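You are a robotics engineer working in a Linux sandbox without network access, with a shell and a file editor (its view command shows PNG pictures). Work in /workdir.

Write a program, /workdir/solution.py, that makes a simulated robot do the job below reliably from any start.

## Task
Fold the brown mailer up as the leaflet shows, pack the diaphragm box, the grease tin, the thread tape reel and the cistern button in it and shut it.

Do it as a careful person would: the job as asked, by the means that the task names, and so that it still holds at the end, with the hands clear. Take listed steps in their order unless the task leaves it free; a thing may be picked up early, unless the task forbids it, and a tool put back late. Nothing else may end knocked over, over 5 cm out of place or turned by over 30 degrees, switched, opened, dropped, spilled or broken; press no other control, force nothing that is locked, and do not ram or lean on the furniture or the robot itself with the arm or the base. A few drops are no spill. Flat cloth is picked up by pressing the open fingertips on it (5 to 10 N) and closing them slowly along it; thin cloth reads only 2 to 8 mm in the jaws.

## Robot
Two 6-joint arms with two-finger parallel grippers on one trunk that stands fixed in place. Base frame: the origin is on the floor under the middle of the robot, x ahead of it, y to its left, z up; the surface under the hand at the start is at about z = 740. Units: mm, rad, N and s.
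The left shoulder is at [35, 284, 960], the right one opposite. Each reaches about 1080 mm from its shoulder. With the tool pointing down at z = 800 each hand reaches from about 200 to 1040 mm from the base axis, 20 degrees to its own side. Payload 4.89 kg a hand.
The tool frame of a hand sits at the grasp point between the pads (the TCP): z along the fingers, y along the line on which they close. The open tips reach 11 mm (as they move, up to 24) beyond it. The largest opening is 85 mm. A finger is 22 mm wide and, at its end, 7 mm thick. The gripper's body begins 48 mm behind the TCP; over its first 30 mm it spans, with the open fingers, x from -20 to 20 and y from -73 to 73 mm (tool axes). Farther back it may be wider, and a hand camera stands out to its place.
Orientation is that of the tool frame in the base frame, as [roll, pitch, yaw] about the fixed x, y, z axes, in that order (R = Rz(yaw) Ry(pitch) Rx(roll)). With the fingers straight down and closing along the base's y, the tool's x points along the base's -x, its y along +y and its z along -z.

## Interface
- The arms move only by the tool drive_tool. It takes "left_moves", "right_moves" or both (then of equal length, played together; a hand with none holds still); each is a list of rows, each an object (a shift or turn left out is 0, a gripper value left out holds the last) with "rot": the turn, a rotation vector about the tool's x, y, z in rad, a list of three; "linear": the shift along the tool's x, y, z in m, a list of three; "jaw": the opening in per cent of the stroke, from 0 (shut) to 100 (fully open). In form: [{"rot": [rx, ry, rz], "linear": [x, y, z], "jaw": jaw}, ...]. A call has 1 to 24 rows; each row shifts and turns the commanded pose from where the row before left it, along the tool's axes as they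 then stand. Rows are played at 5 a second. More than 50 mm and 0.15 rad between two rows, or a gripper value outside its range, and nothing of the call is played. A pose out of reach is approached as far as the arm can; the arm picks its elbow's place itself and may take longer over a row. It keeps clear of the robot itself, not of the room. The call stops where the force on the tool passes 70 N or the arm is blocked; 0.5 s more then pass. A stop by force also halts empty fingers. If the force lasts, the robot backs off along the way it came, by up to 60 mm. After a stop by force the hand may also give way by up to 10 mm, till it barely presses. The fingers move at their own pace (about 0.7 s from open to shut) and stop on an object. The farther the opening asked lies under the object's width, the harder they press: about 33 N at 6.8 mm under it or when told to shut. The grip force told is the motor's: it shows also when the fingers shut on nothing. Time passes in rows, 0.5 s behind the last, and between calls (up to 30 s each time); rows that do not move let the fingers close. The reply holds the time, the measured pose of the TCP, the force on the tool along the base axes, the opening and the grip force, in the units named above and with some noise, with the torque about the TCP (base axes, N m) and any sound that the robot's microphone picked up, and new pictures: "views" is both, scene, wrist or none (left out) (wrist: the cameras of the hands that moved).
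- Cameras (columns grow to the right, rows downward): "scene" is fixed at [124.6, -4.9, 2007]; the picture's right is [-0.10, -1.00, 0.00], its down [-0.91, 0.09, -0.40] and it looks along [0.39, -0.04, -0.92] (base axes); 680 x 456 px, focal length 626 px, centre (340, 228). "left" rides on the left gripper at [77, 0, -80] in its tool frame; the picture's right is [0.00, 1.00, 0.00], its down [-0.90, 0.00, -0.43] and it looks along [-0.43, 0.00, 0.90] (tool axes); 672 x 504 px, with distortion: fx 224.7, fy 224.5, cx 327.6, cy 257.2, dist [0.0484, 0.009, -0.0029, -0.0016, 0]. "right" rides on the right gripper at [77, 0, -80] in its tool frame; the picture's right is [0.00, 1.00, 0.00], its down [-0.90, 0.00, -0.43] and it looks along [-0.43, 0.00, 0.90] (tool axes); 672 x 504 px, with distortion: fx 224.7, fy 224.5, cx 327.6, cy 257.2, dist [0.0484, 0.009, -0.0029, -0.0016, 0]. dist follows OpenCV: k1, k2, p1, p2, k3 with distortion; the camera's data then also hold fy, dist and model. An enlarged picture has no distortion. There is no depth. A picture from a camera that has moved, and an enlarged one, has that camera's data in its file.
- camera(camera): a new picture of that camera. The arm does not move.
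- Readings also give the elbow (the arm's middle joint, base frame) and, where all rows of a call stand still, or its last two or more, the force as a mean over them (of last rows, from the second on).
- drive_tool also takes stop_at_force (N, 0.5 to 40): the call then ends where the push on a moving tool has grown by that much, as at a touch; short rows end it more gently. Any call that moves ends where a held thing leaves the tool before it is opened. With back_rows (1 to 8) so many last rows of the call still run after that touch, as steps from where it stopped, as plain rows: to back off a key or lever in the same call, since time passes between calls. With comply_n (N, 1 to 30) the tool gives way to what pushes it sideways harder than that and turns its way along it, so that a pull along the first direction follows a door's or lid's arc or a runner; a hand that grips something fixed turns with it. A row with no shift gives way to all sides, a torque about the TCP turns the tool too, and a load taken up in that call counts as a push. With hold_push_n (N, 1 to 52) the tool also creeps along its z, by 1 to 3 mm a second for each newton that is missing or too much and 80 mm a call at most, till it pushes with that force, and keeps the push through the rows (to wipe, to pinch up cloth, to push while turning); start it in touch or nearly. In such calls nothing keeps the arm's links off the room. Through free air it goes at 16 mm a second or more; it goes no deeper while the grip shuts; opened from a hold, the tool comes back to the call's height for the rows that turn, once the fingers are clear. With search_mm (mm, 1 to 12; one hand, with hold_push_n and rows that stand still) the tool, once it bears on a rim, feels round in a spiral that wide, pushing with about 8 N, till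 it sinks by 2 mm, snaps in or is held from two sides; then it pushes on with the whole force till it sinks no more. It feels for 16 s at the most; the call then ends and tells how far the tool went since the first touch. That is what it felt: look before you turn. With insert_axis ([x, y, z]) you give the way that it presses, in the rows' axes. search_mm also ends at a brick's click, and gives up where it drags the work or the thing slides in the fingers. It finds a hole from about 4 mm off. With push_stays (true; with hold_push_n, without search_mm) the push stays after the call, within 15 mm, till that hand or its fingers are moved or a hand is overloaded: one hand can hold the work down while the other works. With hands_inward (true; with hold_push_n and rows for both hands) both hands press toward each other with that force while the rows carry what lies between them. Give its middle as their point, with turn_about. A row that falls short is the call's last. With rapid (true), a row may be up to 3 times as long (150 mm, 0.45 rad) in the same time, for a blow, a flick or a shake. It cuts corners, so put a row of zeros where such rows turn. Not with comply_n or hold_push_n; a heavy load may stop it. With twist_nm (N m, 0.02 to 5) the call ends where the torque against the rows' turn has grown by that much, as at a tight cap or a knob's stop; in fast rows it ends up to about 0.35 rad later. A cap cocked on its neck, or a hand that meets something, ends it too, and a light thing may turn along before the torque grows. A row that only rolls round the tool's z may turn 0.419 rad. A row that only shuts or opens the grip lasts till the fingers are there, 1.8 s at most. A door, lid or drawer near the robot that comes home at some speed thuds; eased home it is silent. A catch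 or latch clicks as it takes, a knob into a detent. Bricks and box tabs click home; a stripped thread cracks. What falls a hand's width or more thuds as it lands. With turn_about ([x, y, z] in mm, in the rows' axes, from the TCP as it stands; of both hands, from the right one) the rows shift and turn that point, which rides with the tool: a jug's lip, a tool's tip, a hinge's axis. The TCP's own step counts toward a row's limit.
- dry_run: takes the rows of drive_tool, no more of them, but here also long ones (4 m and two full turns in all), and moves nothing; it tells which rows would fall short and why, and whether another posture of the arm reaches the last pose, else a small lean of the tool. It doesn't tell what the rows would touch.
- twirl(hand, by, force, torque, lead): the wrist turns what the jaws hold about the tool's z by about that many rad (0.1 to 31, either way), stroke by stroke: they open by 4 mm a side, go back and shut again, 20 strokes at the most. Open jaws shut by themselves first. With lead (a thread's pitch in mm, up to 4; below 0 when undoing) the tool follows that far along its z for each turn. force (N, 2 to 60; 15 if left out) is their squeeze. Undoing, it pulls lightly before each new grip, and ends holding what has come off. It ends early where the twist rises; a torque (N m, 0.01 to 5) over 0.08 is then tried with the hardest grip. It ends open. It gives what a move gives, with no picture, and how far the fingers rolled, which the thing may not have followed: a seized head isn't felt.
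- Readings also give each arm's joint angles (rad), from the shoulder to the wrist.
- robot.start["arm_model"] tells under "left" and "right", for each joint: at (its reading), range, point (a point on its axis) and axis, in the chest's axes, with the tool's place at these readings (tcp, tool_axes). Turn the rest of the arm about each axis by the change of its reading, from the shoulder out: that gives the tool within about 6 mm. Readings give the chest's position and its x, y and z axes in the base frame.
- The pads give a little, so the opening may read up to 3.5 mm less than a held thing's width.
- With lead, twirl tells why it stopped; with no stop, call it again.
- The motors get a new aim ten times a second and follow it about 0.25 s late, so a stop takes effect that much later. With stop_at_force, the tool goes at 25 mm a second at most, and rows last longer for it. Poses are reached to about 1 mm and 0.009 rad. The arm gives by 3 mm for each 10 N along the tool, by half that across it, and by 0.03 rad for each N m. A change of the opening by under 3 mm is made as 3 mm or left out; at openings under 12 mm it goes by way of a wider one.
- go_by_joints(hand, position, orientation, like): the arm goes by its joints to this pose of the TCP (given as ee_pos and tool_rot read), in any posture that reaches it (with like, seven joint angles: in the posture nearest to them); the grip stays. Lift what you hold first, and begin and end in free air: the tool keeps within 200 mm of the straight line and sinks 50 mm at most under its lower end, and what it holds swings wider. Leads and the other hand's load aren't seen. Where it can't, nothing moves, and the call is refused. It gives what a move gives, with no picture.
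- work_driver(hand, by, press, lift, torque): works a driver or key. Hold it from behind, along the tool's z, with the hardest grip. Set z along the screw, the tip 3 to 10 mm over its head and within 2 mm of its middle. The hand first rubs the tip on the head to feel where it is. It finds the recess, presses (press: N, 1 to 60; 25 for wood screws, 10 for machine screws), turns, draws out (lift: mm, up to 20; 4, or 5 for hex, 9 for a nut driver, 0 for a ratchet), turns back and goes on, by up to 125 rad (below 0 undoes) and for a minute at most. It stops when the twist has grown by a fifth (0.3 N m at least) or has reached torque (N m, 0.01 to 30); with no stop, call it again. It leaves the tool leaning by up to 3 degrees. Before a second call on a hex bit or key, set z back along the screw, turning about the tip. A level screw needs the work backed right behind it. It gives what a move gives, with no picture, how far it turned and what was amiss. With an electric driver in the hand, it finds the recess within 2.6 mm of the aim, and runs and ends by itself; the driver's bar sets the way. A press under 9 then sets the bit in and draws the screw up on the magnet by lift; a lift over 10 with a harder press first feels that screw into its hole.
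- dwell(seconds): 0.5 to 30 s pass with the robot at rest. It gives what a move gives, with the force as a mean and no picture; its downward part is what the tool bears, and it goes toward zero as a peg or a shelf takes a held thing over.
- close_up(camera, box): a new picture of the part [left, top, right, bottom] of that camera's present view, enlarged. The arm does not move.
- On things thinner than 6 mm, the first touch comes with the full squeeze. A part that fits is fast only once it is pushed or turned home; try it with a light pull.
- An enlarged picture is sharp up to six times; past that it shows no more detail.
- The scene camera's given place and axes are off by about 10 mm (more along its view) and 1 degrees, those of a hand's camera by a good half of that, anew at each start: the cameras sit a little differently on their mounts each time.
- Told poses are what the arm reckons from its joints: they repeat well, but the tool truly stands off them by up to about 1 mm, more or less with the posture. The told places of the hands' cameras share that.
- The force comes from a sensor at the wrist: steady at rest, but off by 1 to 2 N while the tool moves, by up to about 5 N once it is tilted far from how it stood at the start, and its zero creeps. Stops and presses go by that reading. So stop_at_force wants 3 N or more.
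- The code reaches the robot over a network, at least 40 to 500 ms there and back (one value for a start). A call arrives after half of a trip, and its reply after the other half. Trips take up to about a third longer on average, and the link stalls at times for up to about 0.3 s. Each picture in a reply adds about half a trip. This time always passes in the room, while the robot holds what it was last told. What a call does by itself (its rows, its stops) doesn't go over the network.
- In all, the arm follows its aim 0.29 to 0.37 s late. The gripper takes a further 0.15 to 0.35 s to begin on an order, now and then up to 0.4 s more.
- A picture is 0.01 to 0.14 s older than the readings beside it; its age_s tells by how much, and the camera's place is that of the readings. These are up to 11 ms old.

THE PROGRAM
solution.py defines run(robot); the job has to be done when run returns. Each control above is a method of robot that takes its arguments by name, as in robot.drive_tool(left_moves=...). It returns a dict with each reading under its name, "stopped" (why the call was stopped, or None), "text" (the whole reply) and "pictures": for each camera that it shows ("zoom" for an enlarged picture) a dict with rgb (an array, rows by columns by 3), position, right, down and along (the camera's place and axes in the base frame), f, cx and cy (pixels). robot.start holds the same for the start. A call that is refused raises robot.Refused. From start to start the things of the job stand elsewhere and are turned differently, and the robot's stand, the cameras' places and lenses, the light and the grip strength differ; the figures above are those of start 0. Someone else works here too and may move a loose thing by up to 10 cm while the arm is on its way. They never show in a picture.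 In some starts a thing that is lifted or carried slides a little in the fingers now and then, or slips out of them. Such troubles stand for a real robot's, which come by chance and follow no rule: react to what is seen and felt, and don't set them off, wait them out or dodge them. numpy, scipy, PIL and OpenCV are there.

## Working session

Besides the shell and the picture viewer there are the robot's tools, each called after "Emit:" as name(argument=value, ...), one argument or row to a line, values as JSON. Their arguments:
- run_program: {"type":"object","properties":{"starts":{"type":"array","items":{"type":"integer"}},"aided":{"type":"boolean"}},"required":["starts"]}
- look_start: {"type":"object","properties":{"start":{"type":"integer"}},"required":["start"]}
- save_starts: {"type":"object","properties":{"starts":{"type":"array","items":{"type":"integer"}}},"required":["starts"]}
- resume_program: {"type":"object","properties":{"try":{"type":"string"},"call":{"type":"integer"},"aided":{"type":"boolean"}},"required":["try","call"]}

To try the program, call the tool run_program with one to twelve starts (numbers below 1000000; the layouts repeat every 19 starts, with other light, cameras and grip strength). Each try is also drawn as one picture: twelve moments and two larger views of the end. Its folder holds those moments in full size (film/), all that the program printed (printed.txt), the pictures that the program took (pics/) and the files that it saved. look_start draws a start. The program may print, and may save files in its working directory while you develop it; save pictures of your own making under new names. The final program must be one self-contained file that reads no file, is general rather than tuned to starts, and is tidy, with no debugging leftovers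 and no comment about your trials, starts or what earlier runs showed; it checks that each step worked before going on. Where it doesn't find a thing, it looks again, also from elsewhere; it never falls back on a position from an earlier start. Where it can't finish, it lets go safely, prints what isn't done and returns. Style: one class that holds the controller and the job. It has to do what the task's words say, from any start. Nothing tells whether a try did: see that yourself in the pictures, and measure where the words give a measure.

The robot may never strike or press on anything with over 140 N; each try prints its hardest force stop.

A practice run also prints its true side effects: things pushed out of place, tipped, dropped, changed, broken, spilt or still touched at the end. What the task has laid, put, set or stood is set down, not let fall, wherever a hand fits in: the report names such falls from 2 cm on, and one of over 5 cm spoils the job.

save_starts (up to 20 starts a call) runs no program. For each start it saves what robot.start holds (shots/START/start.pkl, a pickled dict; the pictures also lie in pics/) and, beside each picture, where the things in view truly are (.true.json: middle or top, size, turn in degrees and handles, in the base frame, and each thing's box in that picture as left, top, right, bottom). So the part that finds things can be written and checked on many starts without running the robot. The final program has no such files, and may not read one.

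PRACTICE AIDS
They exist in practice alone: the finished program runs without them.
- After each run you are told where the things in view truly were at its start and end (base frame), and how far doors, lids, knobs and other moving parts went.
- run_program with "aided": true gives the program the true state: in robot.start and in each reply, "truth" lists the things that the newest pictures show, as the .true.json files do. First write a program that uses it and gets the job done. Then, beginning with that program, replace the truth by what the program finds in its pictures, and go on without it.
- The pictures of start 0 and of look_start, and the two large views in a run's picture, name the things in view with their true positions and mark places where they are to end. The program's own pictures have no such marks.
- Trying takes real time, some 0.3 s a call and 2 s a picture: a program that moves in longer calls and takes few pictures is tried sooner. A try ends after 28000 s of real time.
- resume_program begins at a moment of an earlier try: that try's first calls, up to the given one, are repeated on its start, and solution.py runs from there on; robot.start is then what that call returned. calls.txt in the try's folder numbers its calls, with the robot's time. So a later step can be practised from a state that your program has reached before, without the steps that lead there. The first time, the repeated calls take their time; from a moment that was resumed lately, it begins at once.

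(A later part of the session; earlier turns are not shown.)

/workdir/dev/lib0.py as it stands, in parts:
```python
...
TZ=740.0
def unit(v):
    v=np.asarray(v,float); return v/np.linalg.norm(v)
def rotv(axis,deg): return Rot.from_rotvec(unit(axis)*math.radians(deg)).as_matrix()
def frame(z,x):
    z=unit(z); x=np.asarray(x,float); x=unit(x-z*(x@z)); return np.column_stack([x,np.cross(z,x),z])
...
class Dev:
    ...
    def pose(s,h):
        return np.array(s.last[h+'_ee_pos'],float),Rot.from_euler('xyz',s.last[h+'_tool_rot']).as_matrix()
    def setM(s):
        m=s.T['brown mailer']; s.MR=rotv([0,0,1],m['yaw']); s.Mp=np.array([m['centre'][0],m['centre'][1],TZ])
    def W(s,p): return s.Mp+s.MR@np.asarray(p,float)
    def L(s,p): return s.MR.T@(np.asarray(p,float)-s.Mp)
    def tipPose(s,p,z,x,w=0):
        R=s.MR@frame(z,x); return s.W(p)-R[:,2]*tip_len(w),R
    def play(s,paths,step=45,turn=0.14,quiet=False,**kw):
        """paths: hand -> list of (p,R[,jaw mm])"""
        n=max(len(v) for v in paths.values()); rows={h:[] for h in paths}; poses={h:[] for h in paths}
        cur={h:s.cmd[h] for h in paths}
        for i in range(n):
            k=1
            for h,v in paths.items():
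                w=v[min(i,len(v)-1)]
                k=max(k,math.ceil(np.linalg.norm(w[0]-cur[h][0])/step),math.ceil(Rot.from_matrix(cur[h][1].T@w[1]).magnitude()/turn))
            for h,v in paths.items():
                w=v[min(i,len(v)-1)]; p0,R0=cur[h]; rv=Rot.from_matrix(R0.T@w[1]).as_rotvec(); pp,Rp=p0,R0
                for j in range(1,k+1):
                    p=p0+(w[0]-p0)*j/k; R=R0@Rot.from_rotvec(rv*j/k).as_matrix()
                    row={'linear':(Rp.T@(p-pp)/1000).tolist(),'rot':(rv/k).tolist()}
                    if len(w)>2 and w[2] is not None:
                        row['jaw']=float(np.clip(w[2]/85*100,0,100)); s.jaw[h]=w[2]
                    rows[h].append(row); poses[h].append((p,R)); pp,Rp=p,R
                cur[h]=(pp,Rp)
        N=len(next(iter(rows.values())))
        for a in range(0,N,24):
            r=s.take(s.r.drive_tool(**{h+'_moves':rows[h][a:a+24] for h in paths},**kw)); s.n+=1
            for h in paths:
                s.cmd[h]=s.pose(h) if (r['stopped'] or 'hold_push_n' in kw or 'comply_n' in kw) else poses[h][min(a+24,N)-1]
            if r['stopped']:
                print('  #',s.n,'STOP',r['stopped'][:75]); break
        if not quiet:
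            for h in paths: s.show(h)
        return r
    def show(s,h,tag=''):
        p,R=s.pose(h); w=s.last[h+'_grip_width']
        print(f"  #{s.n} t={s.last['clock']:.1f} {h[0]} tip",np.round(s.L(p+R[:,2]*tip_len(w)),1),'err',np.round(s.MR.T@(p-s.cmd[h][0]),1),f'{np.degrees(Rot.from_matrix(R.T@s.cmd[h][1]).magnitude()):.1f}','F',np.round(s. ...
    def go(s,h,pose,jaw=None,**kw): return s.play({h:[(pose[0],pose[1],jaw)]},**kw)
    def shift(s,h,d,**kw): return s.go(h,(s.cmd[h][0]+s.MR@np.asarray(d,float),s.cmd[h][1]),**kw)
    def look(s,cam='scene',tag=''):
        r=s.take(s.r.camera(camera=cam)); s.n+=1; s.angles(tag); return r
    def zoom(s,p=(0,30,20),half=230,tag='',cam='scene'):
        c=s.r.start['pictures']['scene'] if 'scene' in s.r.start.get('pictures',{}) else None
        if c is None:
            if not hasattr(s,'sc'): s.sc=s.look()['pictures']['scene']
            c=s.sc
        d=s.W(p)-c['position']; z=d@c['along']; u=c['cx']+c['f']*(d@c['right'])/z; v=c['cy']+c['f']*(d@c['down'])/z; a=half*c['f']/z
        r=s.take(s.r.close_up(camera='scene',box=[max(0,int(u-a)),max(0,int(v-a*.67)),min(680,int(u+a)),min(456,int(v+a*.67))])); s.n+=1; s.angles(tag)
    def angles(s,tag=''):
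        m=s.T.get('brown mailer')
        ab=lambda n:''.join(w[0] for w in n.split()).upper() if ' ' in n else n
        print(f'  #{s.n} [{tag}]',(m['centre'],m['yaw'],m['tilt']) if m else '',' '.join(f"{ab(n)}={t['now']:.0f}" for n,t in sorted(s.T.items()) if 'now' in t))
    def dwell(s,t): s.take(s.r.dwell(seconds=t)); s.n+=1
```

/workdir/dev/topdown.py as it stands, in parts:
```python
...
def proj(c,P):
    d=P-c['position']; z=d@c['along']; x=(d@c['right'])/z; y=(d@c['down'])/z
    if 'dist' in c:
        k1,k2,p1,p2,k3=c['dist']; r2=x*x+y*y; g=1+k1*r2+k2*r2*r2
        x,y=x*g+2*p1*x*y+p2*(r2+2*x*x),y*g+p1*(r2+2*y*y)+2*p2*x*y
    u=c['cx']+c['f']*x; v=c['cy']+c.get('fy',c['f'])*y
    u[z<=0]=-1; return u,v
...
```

View /tmp/td.png

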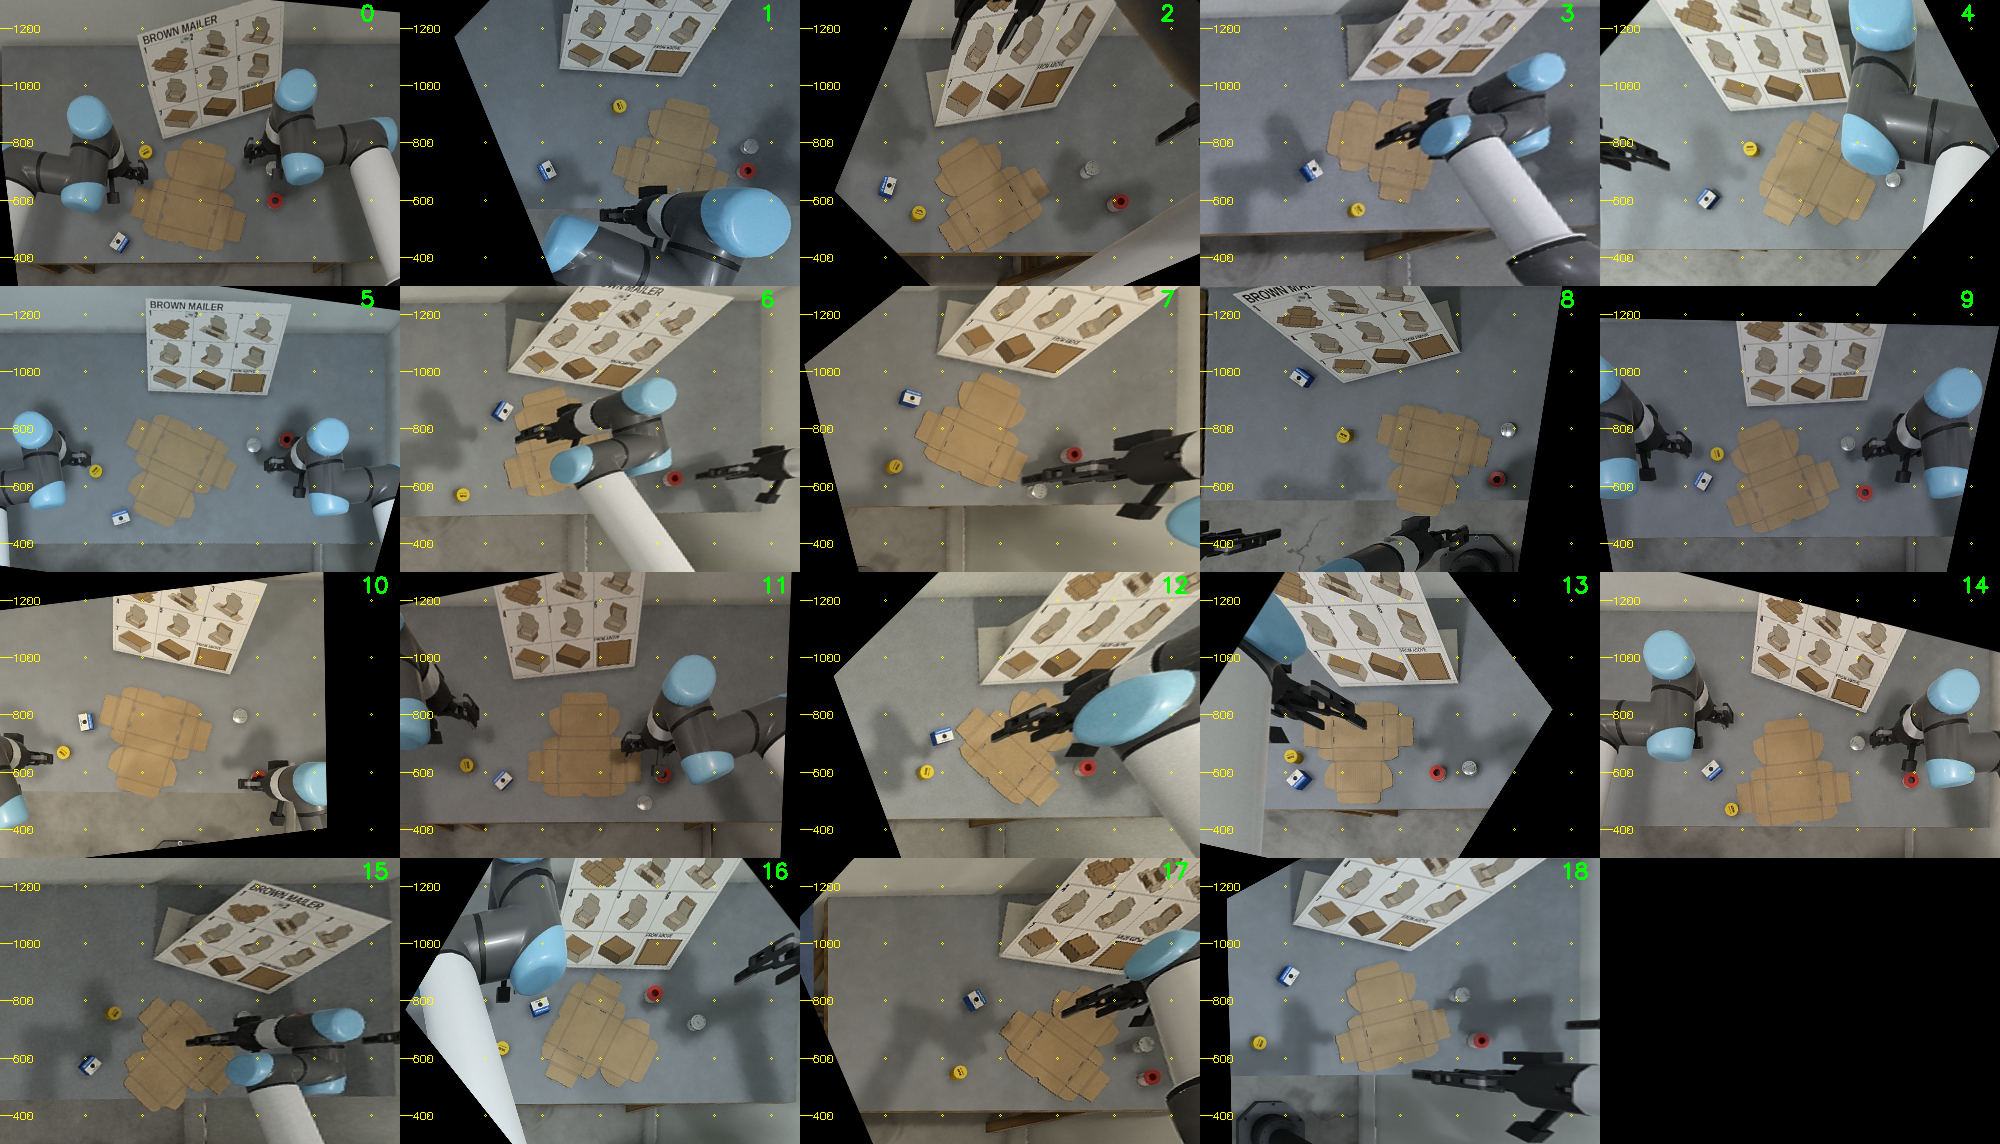

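```bash
cd /workdir
cat > dev/kin.py <<'E'
import pickle,numpy as np
from scipy.spatial.transform import Rotation as Rot
class Arm:
    def __init__(s,m):
        k=[0,1,3,4,5,6]; s.at=np.array(m['at'])[k]; s.rng=np.array(m['range'])[k]
        s.pt=np.array(m['point'])[k]+[0,0,960]; s.ax=np.array(m['axis'])[k]; s.ax/=np.linalg.norm(s.ax,axis=1)[:,None]
        s.tcp=np.array(m['tcp'])+[0,0,960]; s.R0=np.array(m['tool_axes']).T
    def fk(s,q):
        R=np.eye(3);t=np.zeros(3);P=[];A=[]
        for i in range(6):
            P.append(R@s.pt[i]+t);A.append(R@s.ax[i])
            Q=Rot.from_rotvec(s.ax[i]*(q[i]-s.at[i])).as_matrix()
            t=R@(s.pt[i]-Q@s.pt[i])+t;R=R@Q
        return R@s.tcp+t,R@s.R0,np.array(P),np.array(A)
    def ik(s,p,R,q,it=60):
        q=q.copy()
        for _ in range(it):
            pp,RR,P,A=s.fk(q); e=np.r_[(p-pp)/300,Rot.from_matrix(R@RR.T).as_rotvec()]
            if np.linalg.norm(e)<1e-4: break
            J=np.vstack([np.cross(A,pp-P).T/300,A.T]); dq=J.T@np.linalg.solve(J@J.T+1e-4*np.eye(6),e)
            q+=dq*min(1,.2/np.abs(dq).max())
        return q,np.linalg.norm(e)
st=pickle.load(open('/workdir/shots/0/start.pkl','rb'))
ARM={h:Arm(st['arm_model'][h]) for h in('left','right')}
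E
cat > /tmp/t.py <<'E'
import sys;sys.path.insert(0,'dev')
from kin import *; from lib0 import *; from topdown import proj; import cv2
np.set_printoptions(precision=0,suppress=True)
MR=rotv([0,0,1],-90)
for edge in(380,560):
  for psi in(0,45,70):
    for sx in(1,-1):
        a=ARM['right'];q=a.at.copy()
        z=np.array([-np.sin(np.radians(psi)),np.cos(np.radians(psi)),0]); x=sx*np.array([z[1],-z[0],0])
        for th in(90,60,30,0):
            Q=rotv([-1,0,0],th); R=MR@Q@frame(z,x); p=np.array([edge+5,0,741.5])+MR@Q@np.array([60,-45,0])
            q,e=a.ik(p,R,q)
        print(edge,psi,sx,np.degrees(q),round(e,3),a.fk(q)[2][3:].round())
S=1.5;xs=np.arange(650,300,-S); ys=np.arange(400,-400,-S)
X,Y=np.meshgrid(xs,ys,indexing='ij'); P=np.stack([X,Y,np.full_like(X,740)],-1)
for s in(14,9,0):
  for h in('left','right','scene'):
    c=pickle.load(open(f'shots/{s}/start.pkl','rb'))['pictures'][h];u,v=proj(c,P); im=cv2.remap(c['rgb'],u.astype('f4'),v.astype('f4'),cv2.INTER_LINEAR).astype(float)
    g=np.abs(np.median(im[3:]-im[:-3],axis=1)).sum(1); print(s,h,xs[g.argmax()]-2.2,g.max())
E
python3 /tmp/t.py | tr -d '\n' | sed 's/\]\]/]]\n/g'; MUJOCO_GL=osmesa python3 -c "
import mujoco
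m=mujoco.MjModel.from_xml_string('<mujoco/>');r=mujoco.Renderer(m)" 2>&1 | tail -1;  MUJOCO_GL=egl python3 -c "
import mujoco
m=mujoco.MjModel.from_xml_string('<mujoco/>');r=mujoco.Renderer(m)" 2>&1 | tail -1
```

```text
380 0 1 [ 62.  81. 111. 282. 152. -90.] 0.0 [[ 210. -119.  641.] [  98.  -60.  641.] [ 198.  -60.  741.]]
380 0 -1 [ 62.  81. 111. 282. 152.  90.] 0.0 [[ 210. -119.  642.] [  98.  -60.  642.] [ 198.  -60.  742.]]
380 45 1 [ 22.  93. 128. 310.  67. -90.] 0.0 [[ 217. -349.  641.] [ 169. -231.  641.] [ 240. -160.  741.]]
380 45 -1 [ 22.  93. 128. 310.  67.  90.] 0.0 [[ 217. -349.  642.] [ 169. -231.  642.] [ 240. -160.  742.]]
380 70 1 [ -0.  90. 126. 306.  20. -90.] 0.0 [[ 256. -414.  641.] [ 257. -287.  641.] [ 291. -193.  741.]]
380 70 -1 [ -0.  90. 126. 306.  20.  90.] 0.0 [[ 256. -414.  642.] [ 257. -287.  642.] [ 291. -193.  742.]]
560 0 1 [ 40.  80. 103. 273. 130. -90.] 0.0 [[ 360. -157.  641.] [ 278.  -60.  641.] [ 378.  -60.  741.]]
560 0 -1 [ 40.  80. 103. 273. 130.  90.] 0.0 [[ 360. -157.  642.] [ 278.  -60.  642.] [ 378.  -60.  742.]]
560 45 1 [ 10.  82. 113. 285.  55. -90.] 0.0 [[ 372. -356.  641.] [ 349. -231.  641.] [ 420. -160.  741.]]
560 45 -1 [ 10.  82. 113. 285.  55.  90.] 0.0 [[ 372. -356.  642.] [ 349. -231.  642.] [ 420. -160.  742.]]
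560 70 1 [ -0.  80. 106. 276.  20. -90.] 0.0 [[ 437. -414.  641.] [ 437. -287.  641.] [ 471. -193.  741.]]
560 70 -1 [ -0.  80. 106. 276.  20.  90.] 0.0 [[ 437. -414.  642.] [ 437. -287.  642.] [ 471. -193.  742.]]
14 left 647.8 0.014 right 425.8 112.014 scene 410.8 83.09 left 418.3 78.09 right 427.3 116.59 scene 424.3 67.00 left 367.3 36.00 right 616.3 3.00 scene 382.3 141.0AttributeError: 'NoneType' object has no attribute 'glGetError'
AttributeError: 'NoneType' object has no attribute 'eglQueryString'
```

```bash
cd /workdir; cat > dev/e3.py <<'E'
def run(robot):
    d=Dev(robot); d.setM()
    dn=[0,0,-1]
    d.go('left',d.tipPose([0,0,40],dn,[0,-1,0],80),jaw=80,quiet=True)
    d.go('left',d.tipPose([0,0,8],dn,[0,-1,0],80),quiet=True)
    d.shift('left',[0,0,-12],stop_at_force=4,step=3,quiet=True)
    d.shift('left',[0,0,-2.5])
    z=d.cmd['left'][0][2]
    d.Mp=np.array([420+8+56.5,0,TZ]); d.MR=rotv([0,0,1],-90)
    p,R=d.tipPose([0,0,0],dn,[0,-1,0],80); p[2]=z
    d.go('left',(p,R),step=10)
    d.shift('left',[0,0,30],quiet=True); d.look('left','dragged'); d.setM()
    zl=[0.25,-.5,-.83]
    d.go('left',d.tipPose([-10,25,30],zl,[0,-1,0]),jaw=0,quiet=True)
    d.shift('left',[0,0,-15],quiet=True)
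    d.shift('left',[0,0,-20],stop_at_force=5,step=3,quiet=True)
    d.shift('left',[0,0,-5])
    zr=unit([0,1,-1]); R=d.MR@frame(zr,[0,-1,0])
    def P(a,r=34):
        a=math.radians(a); c=np.array([25,-56.5-r*math.cos(a)-1.5*math.sin(a),1.5+r*math.sin(a)-1.5*math.cos(a)])
        return d.W(c)+11*R[:,0]-24.2*R[:,2],R
    p,_=P(-25)
    d.go('right',(p+[-70,0,80],R),jaw=0,quiet=True); d.go('right',(p+[-70,0,0],R),quiet=True); d.go('right',(p+[-22,0,-10],R),quiet=True);d.go('right',(p+[-5,0,-10],R))
    cur=-25
    for a,b in((10,-25),(30,-25),(60,-10),(90,10),(115,30),(140,40)):
        d.play({'right':[P(t) for t in np.linspace(cur,a,7)[1:]]}); d.look('right',f'at {a}')
        d.play({'right':[P(t) for t in np.linspace(a,b,7)[1:]]}); d.look('right',f'back {b}'); cur=b
    d.dwell(10); d.look('right','10s'); d.zoom()
E
cat dev/lib0.py dev/e3.py > solution.py
```

```text
(no output)
```

Emit:
run_program(
  starts=[14],
  aided=true,
)

```text
start 14: the program ran to its end; ended at 67 s after 42 calls; force stops 0; side effects: kit box is still touched; picture: runs/008_start14/film.png
truly, at the start (base frame, mm): brown mailer middle [536.0, 13.0, 741.0], turned -83.0 degrees; diaphragm box middle [611.0, 294.0, 749.0], turned 132.0 degrees; brown mailer inside top [540.0, 13.0, 743.0], turned -83.0 degrees; grease tin middle [477.0, 226.0, 749.0], turned 18.0 degrees; thread tape reel middle [580.0, -389.0, 748.0], turned -153.0 degrees; cistern button middle [706.0, -204.0, 749.0], turned 130.0 degrees; brown mailer right inner wall middle [556.0, -158.0, 741.0], turned to 0.0 degrees (shut 90.0, open 0.0); brown mailer right wall top middle [553.0, -131.0, 741.0], turned to 0.0 degrees (shut 90.0, open 0.0); brown mailer right back ear middle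 [628.0, -92.0, 741.0], turned to 0.0 degrees (shut 90.0, open 0.0); brown mailer right outer wall middle [550.0, -104.0, 741.0], turned to 0.0 degrees (shut 90.0, open 0.0); brown mailer left lid wing middle [685.0, 130.0, 741.0], turned to 0.0 degrees (shut 90.0, open 0.0); brown mailer left back ear middle [602.0, 135.0, 741.0], turned to 0.0 degrees (shut 90.0, open 0.0); brown mailer right lid wing middle [708.0, -67.0, 741.0], turned to 0.0 degrees (shut 90.0, open 0.0); brown mailer right front ear middle [471.0, -110.0, 741.0], turned to -0.0 degrees (shut 90.0, open 0.0); brown mailer left inner wall middle [517.0, 183.0, 741.0], turned to 0.0 degrees (shut 90.0, open 0.0); brown mailer left wall top middle [520.0, 156.0, 741.0], turned to 0.0 degrees (shut 90.0, open 0.0)
truly, at the end (base frame, mm): brown mailer middle [501.0, 5.0, 741.0], turned -86.0 degrees; diaphragm box middle [611.0, 294.0, 749.0], turned 132.0 degrees; brown mailer inside top [505.0, 6.0, 743.0], turned -86.0 degrees; grease tin middle [477.0, 226.0, 749.0], turned 18.0 degrees; thread tape reel middle [580.0, -389.0, 748.0], turned -153.0 degrees; cistern button middle [706.0, -204.0, 749.0], turned 130.0 degrees; brown mailer back wall middle [581.0, 11.0, 741.0], turned to 0.0 degrees (shut 90.0, open 0.0); brown mailer front wall middle [421.0, 0.0, 742.0], turned to 0.1 degrees (shut 90.0, open 0.0); brown mailer left back ear middle [572.0, 125.0, 742.0], turned to 0.4 degrees (shut 90.0, open 0.0); brown mailer left outer wall middle [492.0, 123.0, 742.0], turned to 0.3 degrees (shut 90.0, open 0.0); brown mailer lid middle [660.0, 17.0, 742.0], turned to -0.0 degrees (shut 90.0, open 0.0); brown mailer left wall top middle [490.0, 150.0, 742.0], turned to -0.0 degrees (shut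 90.0, open 0.0); brown mailer right back ear middle [588.0, -103.0, 742.0], turned to 0.2 degrees (shut 90.0, open 0.0); brown mailer right front ear middle [430.0, -115.0, 742.0], turned to 0.2 degrees (shut 90.0, open 0.0); brown mailer right outer wall middle [509.0, -112.0, 742.0], turned to 0.1 degrees (shut 90.0, open 0.0); brown mailer left lid wing middle [654.0, 116.0, 742.0], turned to 0.0 degrees (shut 90.0, open 0.0)
truly, parts that move: brown mailer right inner wall turns from 90 (shut) to 0 (open) degrees: 0 at the start, 0 to 0 on the way, 0 at the end; brown mailer right wall top turns from 90 (shut) to 0 (open) degrees: 0 at the start, 0 to 0 on the way, -0 at the end; brown mailer right back ear turns from 90 (shut) to 0 (open) degrees: 0 at the start, 0 to 0.2 on the way, 0.2 at the end; brown mailer right outer wall turns from 90 (shut) to 0 (open) degrees: 0 at the start, 0 to 0.1 on the way, 0.1 at the end; brown mailer left lid wing turns from 90 (shut) to 0 (open) degrees: 0 at the start, 0 to 0 on the way, 0 at the end; brown mailer left back ear turns from 90 (shut) to 0 (open) degrees: 0 at the start, 0 to 0.4 on the way, 0.4 at the end; brown mailer right lid wing turns from 90 (shut) to 0 (open) degrees: 0 at the start, 0 to 0 on the way, 0 at the end; brown mailer right front ear turns from 90 (shut) to 0 (open) degrees: -0 at the start, -0 to 0.2 on the way, 0.2 at the end
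 LLW=0 LOW=0 LWT=-0 lid=-0 RBE=0 RFE=0 ROW=0
  #18 t=28.1 r tip [  20.6 -159.9  -10.1] err [ -4.4 -65.5  11.9] 0.1 F [-1.8 -0.8 -0.6] w 0.0  
  #19 [back -25] ([500.0, 5.0, 741.0], -86.0, 0) BW=0 FW=0 LBE=0 LLW=0 LOW=0 LWT=-0 lid=-0 RBE=0 RFE=0 ROW=0
  #20 t=30.6 r tip [  20.6 -160.5   20.3] err [ -4.4 -66.1  10.9] 0.1 F [-1.3 -1.2 -1.3] w 0.0  
  #21 [at 30] ([500.0, 5.0, 741.0], -86.0, 0) BW=0 FW=0 LBE=0 LLW=0 LOW=0 LWT=-0 lid=-0 RBE=0 RFE=0 ROW=0
  #22 t=33.3 r tip [  20.2 -159.7  -10.2] err [ -4.9 -65.3  11.8] 0.1 F [-1.6 -0.9 -0.6] w 0.0  
  #23 [back -25] ([500.0, 5.0, 741.0], -86.0, 0) BW=0 FW=0 LBE=0 LLW=0 LOW=0 LWT=-0 lid=-0 RBE=0 RFE=0 ROW=0
  #24 t=35.9 r tip [  20.1 -148.2   34.4] err [ -4.9 -65.6  12. ] 0.1 F [-1.7 -1.  -1. ] w 0.0  
  #25 [at 60] ([500.0, 5.0, 741.0], -86.0, 0) BW=0 FW=0 LBE=0 LLW=0 LOW=0 LWT=-0 lid=-0 RBE=0 RFE=0 ROW=0
  #26 t=38.6 r tip [  20.7 -162.7   -2. ] err [ -4.3 -65.3  11.6] 0.1 F [-1.5 -0.7 -0.7] w 0.0  
  #27 [back -10] ([500.0, 5.0, 741.0], -86.0, 0) BW=0 FW=0 LBE=0 LLW=0 LOW=0 LWT=-0 lid=-0 RBE=0 RFE=0 ROW=0
  #28 t=41.2 r tip [  20.6 -131.3   39.8] err [ -4.4 -65.5  12.1] 0.1 F [-1.9 -1.5 -0.8] w 0.0  
  #29 [at 90] ([501.0, 5.0, 741.0], -86.0, 0) BW=0 FW=0 LBE=0 LLW=0 LOW=0 LWT=-0 lid=-0 RBE=0 RFE=0 ROW=0
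  #30 t=43.9 r tip [  20.8 -163.2   10. ] err [ -4.2 -65.3  11.8] 0.1 F [-2.1 -1.  -0.7] w 0.0  
  #31 [back 10] ([501.0, 5.0, 741.0], -86.0, 0) BW=0 FW=0 LBE=0 LLW=0 LOW=0 LWT=-0 lid=-0 RBE=0 RFE=0 ROW=0
  #32 t=46.5 r tip [  20.8 -116.    37.1] err [ -4.2 -64.8  11.9] 0.1 F [-2.  -0.9 -0.8] w 0.0  
  #33 [at 115] ([501.0, 5.0, 741.0], -86.0, 0) BW=0 FW=0 LBE=0 LLW=0 LOW=0 LWT=-0 lid=-0 RBE=0 RFE=0 ROW=0
  #34 t=49.2 r tip [  20.5 -159.9   20.8] err [ -4.5 -65.5  11.4] 0.1 F [-1.4 -0.8 -0.8] w 0.0  
  #35 [back 30] ([501.0, 5.0, 741.0], -86.0, 0) BW=0 FW=0 LBE=0 LLW=0 LOW=0 LWT=-0 lid=-0 RBE=0 RFE=0 ROW=0
  #36 t=51.8 r tip [  20.1 -104.5   28.4] err [ -4.9 -65.3  11.7] 0.1 F [-2.1 -1.1 -0.6] w 0.0  
  #37 [at 140] ([501.0, 5.0, 741.0], -86.0, 0) BW=0 FW=0 LBE=0 LFE=0 LOW=0 LWT=-0 lid=-0 RBE=0 RFE=0 ROW=0
  #38 t=54.5 r tip [  21.1 -156.7   26.4] err [ -4.  -65.5  12. ] 0.1 F [-1.5 -0.4 -0.9] w 0.0  
  #39 [back 40] ([501.0, 5.0, 741.0], -86.0, 0) BW=0 FW=0 LBE=0 LLW=0 LOW=0 LWT=-0 lid=-0 RBE=0 RFE=0 ROW=0
  #41 [10s] ([501.0, 5.0, 741.0], -86.0, 0) BW=0 FW=0 LBE=0 LLW=0 LOW=0 LWT=-0 lid=-0 RBE=0 RFE=0 ROW=0
  #42 [] ([501.0, 5.0, 741.0], -86.0, 0) BW=0 FW=0 LBE=0 LLW=0 LOW=0 LWT=-0 lid=-0 RBE=0 RFE=0 ROW=0
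```

```bash
cd /workdir; head -c 1800 runs/008*/printed.txt
```

```text
  # 3 STOP stopped in row 4 (left hand): the force on the tool changed by as much as w
  #4 t=6.5 l tip [0.5 0.6 3. ] err [ 0.1 -0.   2.3] 0.1 F [-1.  -1.4  4.6] w 80.9  
  #5 t=8.6 l tip [-0.7  0.7  2.8] err [-0.7  0.6  2.1] 0.2 F [-1.   2.9  6.7] w 80.9  
  #7 [dragged] ([500.0, 5.0, 741.0], -86.0, 0) BW=0 FW=0 LBE=0 LFE=0 LOW=0 LWT=-0 RBE=0 RFE=0 ROW=0 RWT=-0
  # 10 STOP stopped in row 5 (left hand): the force on the tool changed by as much as w
  #11 t=16.3 l tip [-9.7 25.5  8.3] err [ 0.3 -0.1  4.3] 0.2 F [-1.6 -3.  14.5] w 0.0  
  #15 t=23.1 r tip [  20.6 -164.5  -20.7] err [ -4.1 -65.1  11.3] 0.1 F [-1.5 -0.9 -0.3] w 0.0  
  #16 t=25.3 r tip [  20.6 -163.3    9.5] err [ -4.4 -65.3  11.3] 0.1 F [-1.8 -0.7 -0.9] w 0.0  
  #17 [at 10] ([500.0, 5.0, 741.0], -86.0, 0) BW=0 FW=0 LBE=0 LLW=0 LOW=0 LWT=-0 lid=-0 RBE=0 RFE=0 ROW=0
  #18 t=28.1 r tip [  20.6 -159.9  -10.1] err [ -4.4 -65.5  11.9] 0.1 F [-1.8 -0.8 -0.6] w 0.0  
  #19 [back -25] ([500.0, 5.0, 741.0], -86.0, 0) BW=0 FW=0 LBE=0 LLW=0 LOW=0 LWT=-0 lid=-0 RBE=0 RFE=0 ROW=0
  #20 t=30.6 r tip [  20.6 -160.5   20.3] err [ -4.4 -66.1  10.9] 0.1 F [-1.3 -1.2 -1.3] w 0.0  
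  #21 [at 30] ([500.0, 5.0, 741.0], -86.0, 0) BW=0 FW=0 LBE=0 LLW=0 LOW=0 LWT=-0 lid=-0 RBE=0 RFE=0 ROW=0
  #22 t=33.3 r tip [  20.2 -159.7  -10.2] err [ -4.9 -65.3  11.8] 0.1 F [-1.6 -0.9 -0.6] w 0.0  
  #23 [back -25] ([500.0, 5.0, 741.0], -86.0, 0) BW=0 FW=0 LBE=0 LLW=0 LOW=0 LWT=-0 lid=-0 RBE=0 RFE=0 ROW=0
  #24 t=35.9 r tip [  20.1 -148.2   34.4] err [ -4.9 -65.6  12. ] 0.1 F [-1.7 -1.  -1. ] w 0.0  
  #25 [at 60] ([500.0, 5.0, 741.0], -86.0, 0) BW=0 FW=0 LBE=0 LLW=0 LOW=0 LWT=-0 lid=-0 RBE=0 RFE=0 ROW=0
  #26 t=38.6 r tip [  20.7 -162.7   -2. ] err [ -4.3 -65.3  11.6] 0.1 F [-1.5 -0.7 -0.7] w 0.0  
  #27 [back -10] ([500.0, 5.0, 741.0], -86.0
```

```bash
cd /workdir; python3 - <<'E'
s=open('dev/lib0.py').read()
s=s.replace("""            if r['stopped']:
                print('  #',s.n,'STOP',r['stopped'][:75]); break
""","""            if r['stopped']:
                if 'as much as was asked' not in r['stopped']: print('  #',s.n,'STOP',r['stopped'][:200])
                break
            ex=[l for l in r['text'].split('\\n') if not l.startswith(('clock','left_','right_','chest','left joints','right joints'))]
            if ex:
                print('  #',s.n,'TEXT',' '.join(ex)[:300])
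                for h in paths:
                    if np.linalg.norm(s.cmd[h][0]-s.pose(h)[0])>12 or Rot.from_matrix(s.cmd[h][1].T@s.pose(h)[1]).magnitude()>.05: s.cmd[h]=s.pose(h)
""")
s=s.replace("""for n,t in sorted(s.T.items()) if 'now' in t))""","""for n,t in sorted(s.T.items()) if abs(t.get('now',0))>.5))""")
s=s.replace("def show(s,h,tag=''):","""def dry(s,h,pose):
        p0,R0=s.cmd[h]
        r=s.r.dry_run(**{h+'_moves':[{'linear':(R0.T@(pose[0]-p0)/1000).tolist(),'rot':Rot.from_matrix(R0.T@pose[1]).as_rotvec().tolist()}]}); s.n+=1
        print('  dry',r['text'][:400]); return r
    def show(s,h,tag=''):""")
open('dev/lib0.py','w').write(s)
E
cat > dev/e3.py <<'E'
def run(robot):
    d=Dev(robot); d.look('left'); d.setM()
    dn=[0,0,-1]
    d.shift('left',[0,0,-3],quiet=True); d.shift('left',[0,-16,0]); d.look('left'); d.setM()
    zr=unit([0,1,-1]); R=d.MR@frame(zr,[0,-1,0])
    def P(a,r=34):
        a=math.radians(a); c=np.array([25,-56.5-r*math.cos(a)-1.5*math.sin(a),1.5+r*math.sin(a)-1.5*math.cos(a)])
        return d.W(c)+11*R[:,0]-24.2*R[:,2],R
    p,_=P(-25)
    r=d.dry('right',(p+[-70,0,80],R)); print(r.keys())
    d.go('right',(d.cmd['right'][0]+[-200,0,0],d.cmd['right'][1]),jaw=0)
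    d.dry('right',(p+[-70,0,80],R))
    d.dry('right',(p+[-30,0,30],R))
    d.go('right',(p+[-40,0,40],R)); d.go('right',(p+[-22,0,-10],R),quiet=True);d.go('right',(p+[-5,0,-10],R))
    if np.linalg.norm(d.pose('right')[0]-p)>20: return
    cur=-25
    for a,b in((10,-25),(30,-25),(60,-10),(90,10),(115,30),(140,40)):
        d.play({'right':[P(t) for t in np.linspace(cur,a,5)[1:]]}); d.look('right',f'at {a}')
        d.play({'right':[P(t) for t in np.linspace(a,b,5)[1:]]},quiet=True); d.look('right',f'back {b}'); cur=b
    d.dwell(6); d.zoom()
E
cat dev/lib0.py dev/e3.py > solution.py
```

```text
(no output)
```

Emit:
resume_program(
  try="008_start14",
  call=11,
  aided=true,
)

```text
start 14: the program ran to its end; ended at 28 s after 11 calls; force stops 0; side effects: kit box is still touched; picture: runs/009_start14/film.png
truly, at the start (base frame, mm): brown mailer middle [536.0, 13.0, 741.0], turned -83.0 degrees; diaphragm box middle [611.0, 294.0, 749.0], turned 132.0 degrees; brown mailer inside top [540.0, 13.0, 743.0], turned -83.0 degrees; grease tin middle [477.0, 226.0, 749.0], turned 18.0 degrees; thread tape reel middle [580.0, -389.0, 748.0], turned -153.0 degrees; cistern button middle [706.0, -204.0, 749.0], turned 130.0 degrees; brown mailer right inner wall middle [556.0, -158.0, 741.0], turned to 0.0 degrees (shut 90.0, open 0.0); brown mailer right wall top middle [553.0, -131.0, 741.0], turned to 0.0 degrees (shut 90.0, open 0.0); brown mailer right back ear middle [628.0, -92.0, 741.0], turned to 0.0 degrees (shut 90.0, open 0.0); brown mailer right outer wall middle [550.0, -104.0, 741.0], turned to 0.0 degrees (shut 90.0, open 0.0); brown mailer left lid wing middle [685.0, 130.0, 741.0], turned to 0.0 degrees (shut 90.0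, open 0.0); brown mailer left back ear middle [602.0, 135.0, 741.0], turned to 0.0 degrees (shut 90.0, open 0.0); brown mailer right lid wing middle [708.0, -67.0, 741.0], turned to 0.0 degrees (shut 90.0, open 0.0); brown mailer right front ear middle [471.0, -110.0, 741.0], turned to -0.0 degrees (shut 90.0, open 0.0); brown mailer left inner wall middle [517.0, 183.0, 741.0], turned to 0.0 degrees (shut 90.0, open 0.0); brown mailer left wall top middle [520.0, 156.0, 741.0], turned to 0.0 degrees (shut 90.0, open 0.0)
truly, at the end (base frame, mm): brown mailer middle [491.0, 4.0, 741.0], turned -86.0 degrees; diaphragm box middle [611.0, 294.0, 749.0], turned 132.0 degrees; brown mailer inside top [495.0, 4.0, 743.0], turned -86.0 degrees; grease tin middle [477.0, 226.0, 749.0], turned 18.0 degrees; thread tape reel middle [580.0, -389.0, 748.0], turned -153.0 degrees; cistern button middle [706.0, -204.0, 749.0], turned 130.0 degrees; brown mailer back wall middle [572.0, 10.0, 741.0], turned to 0.0 degrees (shut 90.0, open 0.0); brown mailer front wall middle [411.0, -2.0, 742.0], turned to 0.2 degrees (shut 90.0, open 0.0); brown mailer right front ear middle [421.0, -116.0, 742.0], turned to 0.2 degrees (shut 90.0, open 0.0); brown mailer left outer wall middle [482.0, 121.0, 742.0], turned to 0.3 degrees (shut 90.0, open 0.0); brown mailer left back ear middle [562.0, 124.0, 742.0], turned to 0.4 degrees (shut 90.0, open 0.0); brown mailer lid middle [650.0, 16.0, 742.0], turned to -0.0 degrees (shut 90.0, open 0.0); brown mailer left wall top middle [480.0, 148.0, 742.0], turned to -0.0 degrees (shut 90.0, open 0.0); brown mailer right outer wall middle [500.0, -114.0, 742.0], turned to 0.0 degrees (shut 90.0, open 0.0); brown mailer right back ear middle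 [579.0, -105.0, 742.0], turned to 0.2 degrees (shut 90.0, open 0.0); brown mailer left front ear middle [404.0, 112.0, 742.0], turned to 0.3 degrees (shut 90.0, open 0.0)
truly, parts that move: brown mailer right inner wall turns from 90 (shut) to 0 (open) degrees: 0 at the start, 0 to 0 on the way, 0 at the end; brown mailer right wall top turns from 90 (shut) to 0 (open) degrees: 0 at the start, 0 to 0 on the way, -0 at the end; brown mailer right back ear turns from 90 (shut) to 0 (open) degrees: 0 at the start, 0 to 0.2 on the way, 0.2 at the end; brown mailer right outer wall turns from 90 (shut) to 0 (open) degrees: 0 at the start, 0 to 0.1 on the way, 0 at the end; brown mailer left lid wing turns from 90 (shut) to 0 (open) degrees: 0 at the start, 0 to 0 on the way, 0 at the end; brown mailer left back ear turns from 90 (shut) to 0 (open) degrees: 0 at the start, 0 to 0.4 on the way, 0.4 at the end; brown mailer right lid wing turns from 90 (shut) to 0 (open) degrees: 0 at the start, 0 to 0 on the way, 0 at the end; brown mailer right front ear turns from 90 (shut) to 0 (open) degrees: -0 at the start, -0 to 0.2 on the way, 0.2 at the end
  #1 [] ([500.0, 5.0, 741.0], -86.0, 0) 
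  #3 t=19.1 l tip [-9.6 13.9  8. ] err [0.2 4.3 3. ] 0.7 F [-2.2  7.4 18.6] w 0.0  
  #4 [] ([492.0, 4.0, 741.0], -86.0, 0) 
  dry every row is in reach
dict_keys(['stopped', 'text', 'every row is in reach', 'truth', 'pictures'])
  #6 t=22.1 r tip [232.5 -87.3 228.2] err [ 0.4 -0.1 -0.2] 0.1 F [ 0.   0.1 -0.1] w 0.0  
  dry every row is in reach
  dry every row is in reach
  #9 t=25.1 r tip [  22.1 -134.2   18.8] err [-0.2  0.2  0.8] 0.2 F [-1.6 -0.6 -0.5] w 0.0  
  # 10 TEXT right hand out of reach, approached as far as the arm can: row 2 (row 2: the arm would meet the robot's body; short by 18.0 mm and 0.0 rad)
  # 11 TEXT right hand out of reach, approached as far as the arm can: row 1 (row 1: the arm would meet the robot's body; short by 29.0 mm and 0.0 rad)
  #11 t=27.6 r tip [  23.3 -122.6  -15.2] err [0. 0. 0.] 0.0 F [-1.5 -0.4 -0.6] w 0.0
```

```bash
cd /workdir; head -c 1500 runs/009*/printed.txt
```

```text
  #1 [] ([500.0, 5.0, 741.0], -86.0, 0) 
  #3 t=19.1 l tip [-9.6 13.9  8. ] err [0.2 4.3 3. ] 0.7 F [-2.2  7.4 18.6] w 0.0  
  #4 [] ([492.0, 4.0, 741.0], -86.0, 0) 
  dry every row is in reach
dict_keys(['stopped', 'text', 'every row is in reach', 'truth', 'pictures'])
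  #6 t=22.1 r tip [232.5 -87.3 228.2] err [ 0.4 -0.1 -0.2] 0.1 F [ 0.   0.1 -0.1] w 0.0  
  dry every row is in reach
  dry every row is in reach
  #9 t=25.1 r tip [  22.1 -134.2   18.8] err [-0.2  0.2  0.8] 0.2 F [-1.6 -0.6 -0.5] w 0.0  
  # 10 TEXT right hand out of reach, approached as far as the arm can: row 2 (row 2: the arm would meet the robot's body; short by 18.0 mm and 0.0 rad)
  # 11 TEXT right hand out of reach, approached as far as the arm can: row 1 (row 1: the arm would meet the robot's body; short by 29.0 mm and 0.0 rad)
  #11 t=27.6 r tip [  23.3 -122.6  -15.2] err [0. 0. 0.] 0.0 F [-1.5 -0.4 -0.6] w 0.0  
```

```bash
cd /workdir
cat > dev/e3.py <<'E'
def run(robot):
    d=Dev(robot); d.look('left'); d.setM()
    zr=unit([-.55,.5,-.67]); R=d.MR@frame(zr,[0,-1,0])
    def P(a,r=34):
        a=math.radians(a); c=np.array([35,-56.5-r*math.cos(a)-1.5*math.sin(a),1.5+r*math.sin(a)-1.5*math.cos(a)])
        return d.W(c)+11*R[:,0]-24.2*R[:,2],R
    p,_=P(-25)
    d.go('right',(p+[-25,-10,40],R),quiet=True); d.go('right',(p+[-25,0,-14],R),quiet=True);d.go('right',(p+[-8,0,-14],R))
    if np.linalg.norm(d.pose('right')[0]-p)>22: return
    cur=-25
    for a,b in((10,-25),(30,-25),(60,-10),(90,10),(115,30),(140,40)):
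        d.play({'right':[P(t) for t in np.linspace(cur,a,5)[1:]]}); d.look('right',f'at {a}')
        d.play({'right':[P(t) for t in np.linspace(a,b,5)[1:]]},quiet=True); d.look('right',f'back {b}'); cur=b
    d.dwell(6); d.zoom()
E
cat dev/lib0.py dev/e3.py > solution.py; cat runs/009*/calls.txt | tr '\n' ';'
```

```text
1 2.5 s drive_tool;2 3.6 s drive_tool;3 5.3 s drive_tool;4 6.5 s drive_tool;5 8.6 s drive_tool;6 9.8 s drive_tool;7 10.1 s camera;8 12.2 s drive_tool;9 13.4 s drive_tool;10 15.2 s drive_tool;11 16.3 s drive_tool;12 16.7 s camera;13 18.0 s drive_tool;14 19.1 s drive_tool;15 19.5 s camera;16 19.9 s dry_run;17 22.1 s drive_tool;18 22.4 s dry_run;19 22.8 s dry_run;20 25.1 s drive_tool;21 26.4 s drive_tool;22 27.6 s drive_tool;
```

Emit:
resume_program(
  try="009_start14",
  call=20,
  aided=true,
)

```text
start 14: the program ran to its end; ended at 30 s after 4 calls; force stops 0; side effects: kit box is still touched; picture: runs/010_start14/film.png
truly, at the start (base frame, mm): brown mailer middle [536.0, 13.0, 741.0], turned -83.0 degrees; diaphragm box middle [611.0, 294.0, 749.0], turned 132.0 degrees; brown mailer inside top [540.0, 13.0, 743.0], turned -83.0 degrees; grease tin middle [477.0, 226.0, 749.0], turned 18.0 degrees; thread tape reel middle [580.0, -389.0, 748.0], turned -153.0 degrees; cistern button middle [706.0, -204.0, 749.0], turned 130.0 degrees; brown mailer right inner wall middle [556.0, -158.0, 741.0], turned to 0.0 degrees (shut 90.0, open 0.0); brown mailer right wall top middle [553.0, -131.0, 741.0], turned to 0.0 degrees (shut 90.0, open 0.0); brown mailer right back ear middle [628.0, -92.0, 741.0], turned to 0.0 degrees (shut 90.0, open 0.0); brown mailer right outer wall middle [550.0, -104.0, 741.0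], turned to 0.0 degrees (shut 90.0, open 0.0); brown mailer left lid wing middle [685.0, 130.0, 741.0], turned to 0.0 degrees (shut 90.0, open 0.0); brown mailer left back ear middle [602.0, 135.0, 741.0], turned to 0.0 degrees (shut 90.0, open 0.0); brown mailer right lid wing middle [708.0, -67.0, 741.0], turned to 0.0 degrees (shut 90.0, open 0.0); brown mailer right front ear middle [471.0, -110.0, 741.0], turned to -0.0 degrees (shut 90.0, open 0.0); brown mailer left inner wall middle [517.0, 183.0, 741.0], turned to 0.0 degrees (shut 90.0, open 0.0); brown mailer left wall top middle [520.0, 156.0, 741.0], turned to 0.0 degrees (shut 90.0, open 0.0)
truly, at the end (base frame, mm): brown mailer middle [491.0, 4.0, 741.0], turned -86.0 degrees; diaphragm box middle [611.0, 294.0, 749.0], turned 132.0 degrees; brown mailer inside top [495.0, 4.0, 743.0], turned -86.0 degrees; grease tin middle [477.0, 226.0, 749.0], turned 18.0 degrees; thread tape reel middle [580.0, -389.0, 748.0], turned -153.0 degrees; cistern button middle [706.0, -204.0, 749.0], turned 130.0 degrees; brown mailer back wall middle [571.0, 10.0, 741.0], turned to 0.0 degrees (shut 90.0, open 0.0); brown mailer front wall middle [411.0, -2.0, 742.0], turned to 0.1 degrees (shut 90.0, open 0.0); brown mailer right front ear middle [421.0, -116.0, 742.0], turned to 0.2 degrees (shut 90.0, open 0.0); brown mailer left outer wall middle [482.0, 121.0, 742.0], turned to 0.3 degrees (shut 90.0, open 0.0); brown mailer left back ear middle [562.0, 124.0, 742.0], turned to 0.4 degrees (shut 90.0, open 0.0); brown mailer lid middle [650.0, 15.0, 742.0], turned to -0.0 degrees (shut 90.0, open 0.0); brown mailer left wall top middle [480.0, 148.0, 742.0], turned to -0.0 degrees (shut 90.0, open 0.0); brown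 mailer right outer wall middle [500.0, -114.0, 742.0], turned to 0.0 degrees (shut 90.0, open 0.0); brown mailer right back ear middle [579.0, -105.0, 742.0], turned to 0.2 degrees (shut 90.0, open 0.0); brown mailer left front ear middle [404.0, 112.0, 742.0], turned to 0.3 degrees (shut 90.0, open 0.0)
truly, parts that move: brown mailer right inner wall turns from 90 (shut) to 0 (open) degrees: 0 at the start, 0 to 0 on the way, 0 at the end; brown mailer right wall top turns from 90 (shut) to 0 (open) degrees: 0 at the start, 0 to 0 on the way, 0 at the end; brown mailer right back ear turns from 90 (shut) to 0 (open) degrees: 0 at the start, 0 to 0.2 on the way, 0.2 at the end; brown mailer right outer wall turns from 90 (shut) to 0 (open) degrees: 0 at the start, 0 to 0.1 on the way, 0 at the end; brown mailer left lid wing turns from 90 (shut) to 0 (open) degrees: 0 at the start, 0 to 0 on the way, 0 at the end; brown mailer left back ear turns from 90 (shut) to 0 (open) degrees: 0 at the start, 0 to 0.4 on the way, 0.4 at the end; brown mailer right lid wing turns from 90 (shut) to 0 (open) degrees: 0 at the start, 0 to 0 on the way, 0 at the end; brown mailer right front ear turns from 90 (shut) to 0 (open) degrees: -0 at the start, -0 to 0.2 on the way, 0.2 at the end
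  #1 [] ([491.0, 4.0, 741.0], -86.0, 0) 
  # 3 TEXT right hand out of reach, approached as far as the arm can: row 1 (row 1: the arm would meet the robot's body; short by 17.0 mm and 0.0 rad)
  # 4 TEXT right hand out of reach, approached as far as the arm can: row 1 (row 1: the arm would meet the robot's body; short by 24.0 mm and 0.0 rad)
  #4 t=30.3 r tip [  38.2 -121.2   11.4] err [0. 0. 0.] 0.0 F [-0.8  1.  -1.5] w 0.0
```

```bash
cd /workdir
cat > dev/e4.py <<'E'
def run(robot):
    d=Dev(robot); d.setM()
    zl=[math.sin(.65),0.,-math.cos(.65)]
    d.play({'left':[(*d.tipPose([-55,0,60],zl,[-1,0,0],60),60),d.tipPose([-55,0,14],zl,[-1,0,0],60)],'right':[(*d.tipPose([125,-125,100],[0,0,-1],[0,-1,0]),0),d.tipPose([30,-122,8],[0,0,-1],[0,-1,0])]},quiet=True)
    d.shift('left',[0,0,-20],stop_at_force=5,step=3,quiet=True)
    d.shift('left',[0,0,-8],quiet=True)
    R=d.cmd['right'][1]
    d.shift('right',[0,0,-14],stop_at_force=3,step=1.5,quiet=True)
    z0=d.L(d.cmd['right'][0])[2]+0.1
    def arc(a,e,r=48):
        a=math.radians(a); return d.W([30,-56.5-11+e-r*math.cos(a)-1.5*math.sin(a),z0+r*math.sin(a)]),R
    FW=lambda:d.T['front wall']['now'] if 'front wall' in d.T else -1
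    for k,(e0,de,da) in enumerate([(2.5,1.2,10),(3,2,12),(2.5,1,5)]):
        d.play({'right':[arc(0,-4),arc(0,-1),arc(0,e0/2),arc(0,e0)]+[arc(da*i,e0+de*min(i,4)) for i in range(1,int(40/da)+1)]})
        d.look('left',f'lift {k}'); d.setM()
        if FW()>20: break
        d.play({'right':[arc(40,-25),arc(0,-10)]},quiet=True)
    else: return
    zr=unit([-.2,.55,-.8]); R=d.MR@frame(zr,[0,-1,0])
    def P(a,r=30):
        a=math.radians(a); c=np.array([35,-56.5-r*math.cos(a)-1.5*math.sin(a),1.5+r*math.sin(a)-1.5*math.cos(a)])
        return d.W(c)+11*R[:,0]-24.2*R[:,2],R
    d.shift('right',[0,-30,0],quiet=True); d.look('left','released')
    a0=max(FW(),0)
    if a0<6: return
    R=d.cmd['right'][1]
    def back(a): return d.W([30,-125,z0+1]),R
    for a in (60,90,115):
        d.play({'right':[back(0),arc(0,0)]+[(arc(t,0,40)[0]-[0,0,8*min(1,t/40)],R) for t in np.linspace(20,a,5)]}); d.look('left',f'at {a}')
        d.shift('right',[0,-60,0],quiet=True); d.look('left','released'); d.setM()
    d.dwell(5); d.zoom()
E
cat dev/lib0.py dev/e4.py > solution.py
```

```text
(no output)
```

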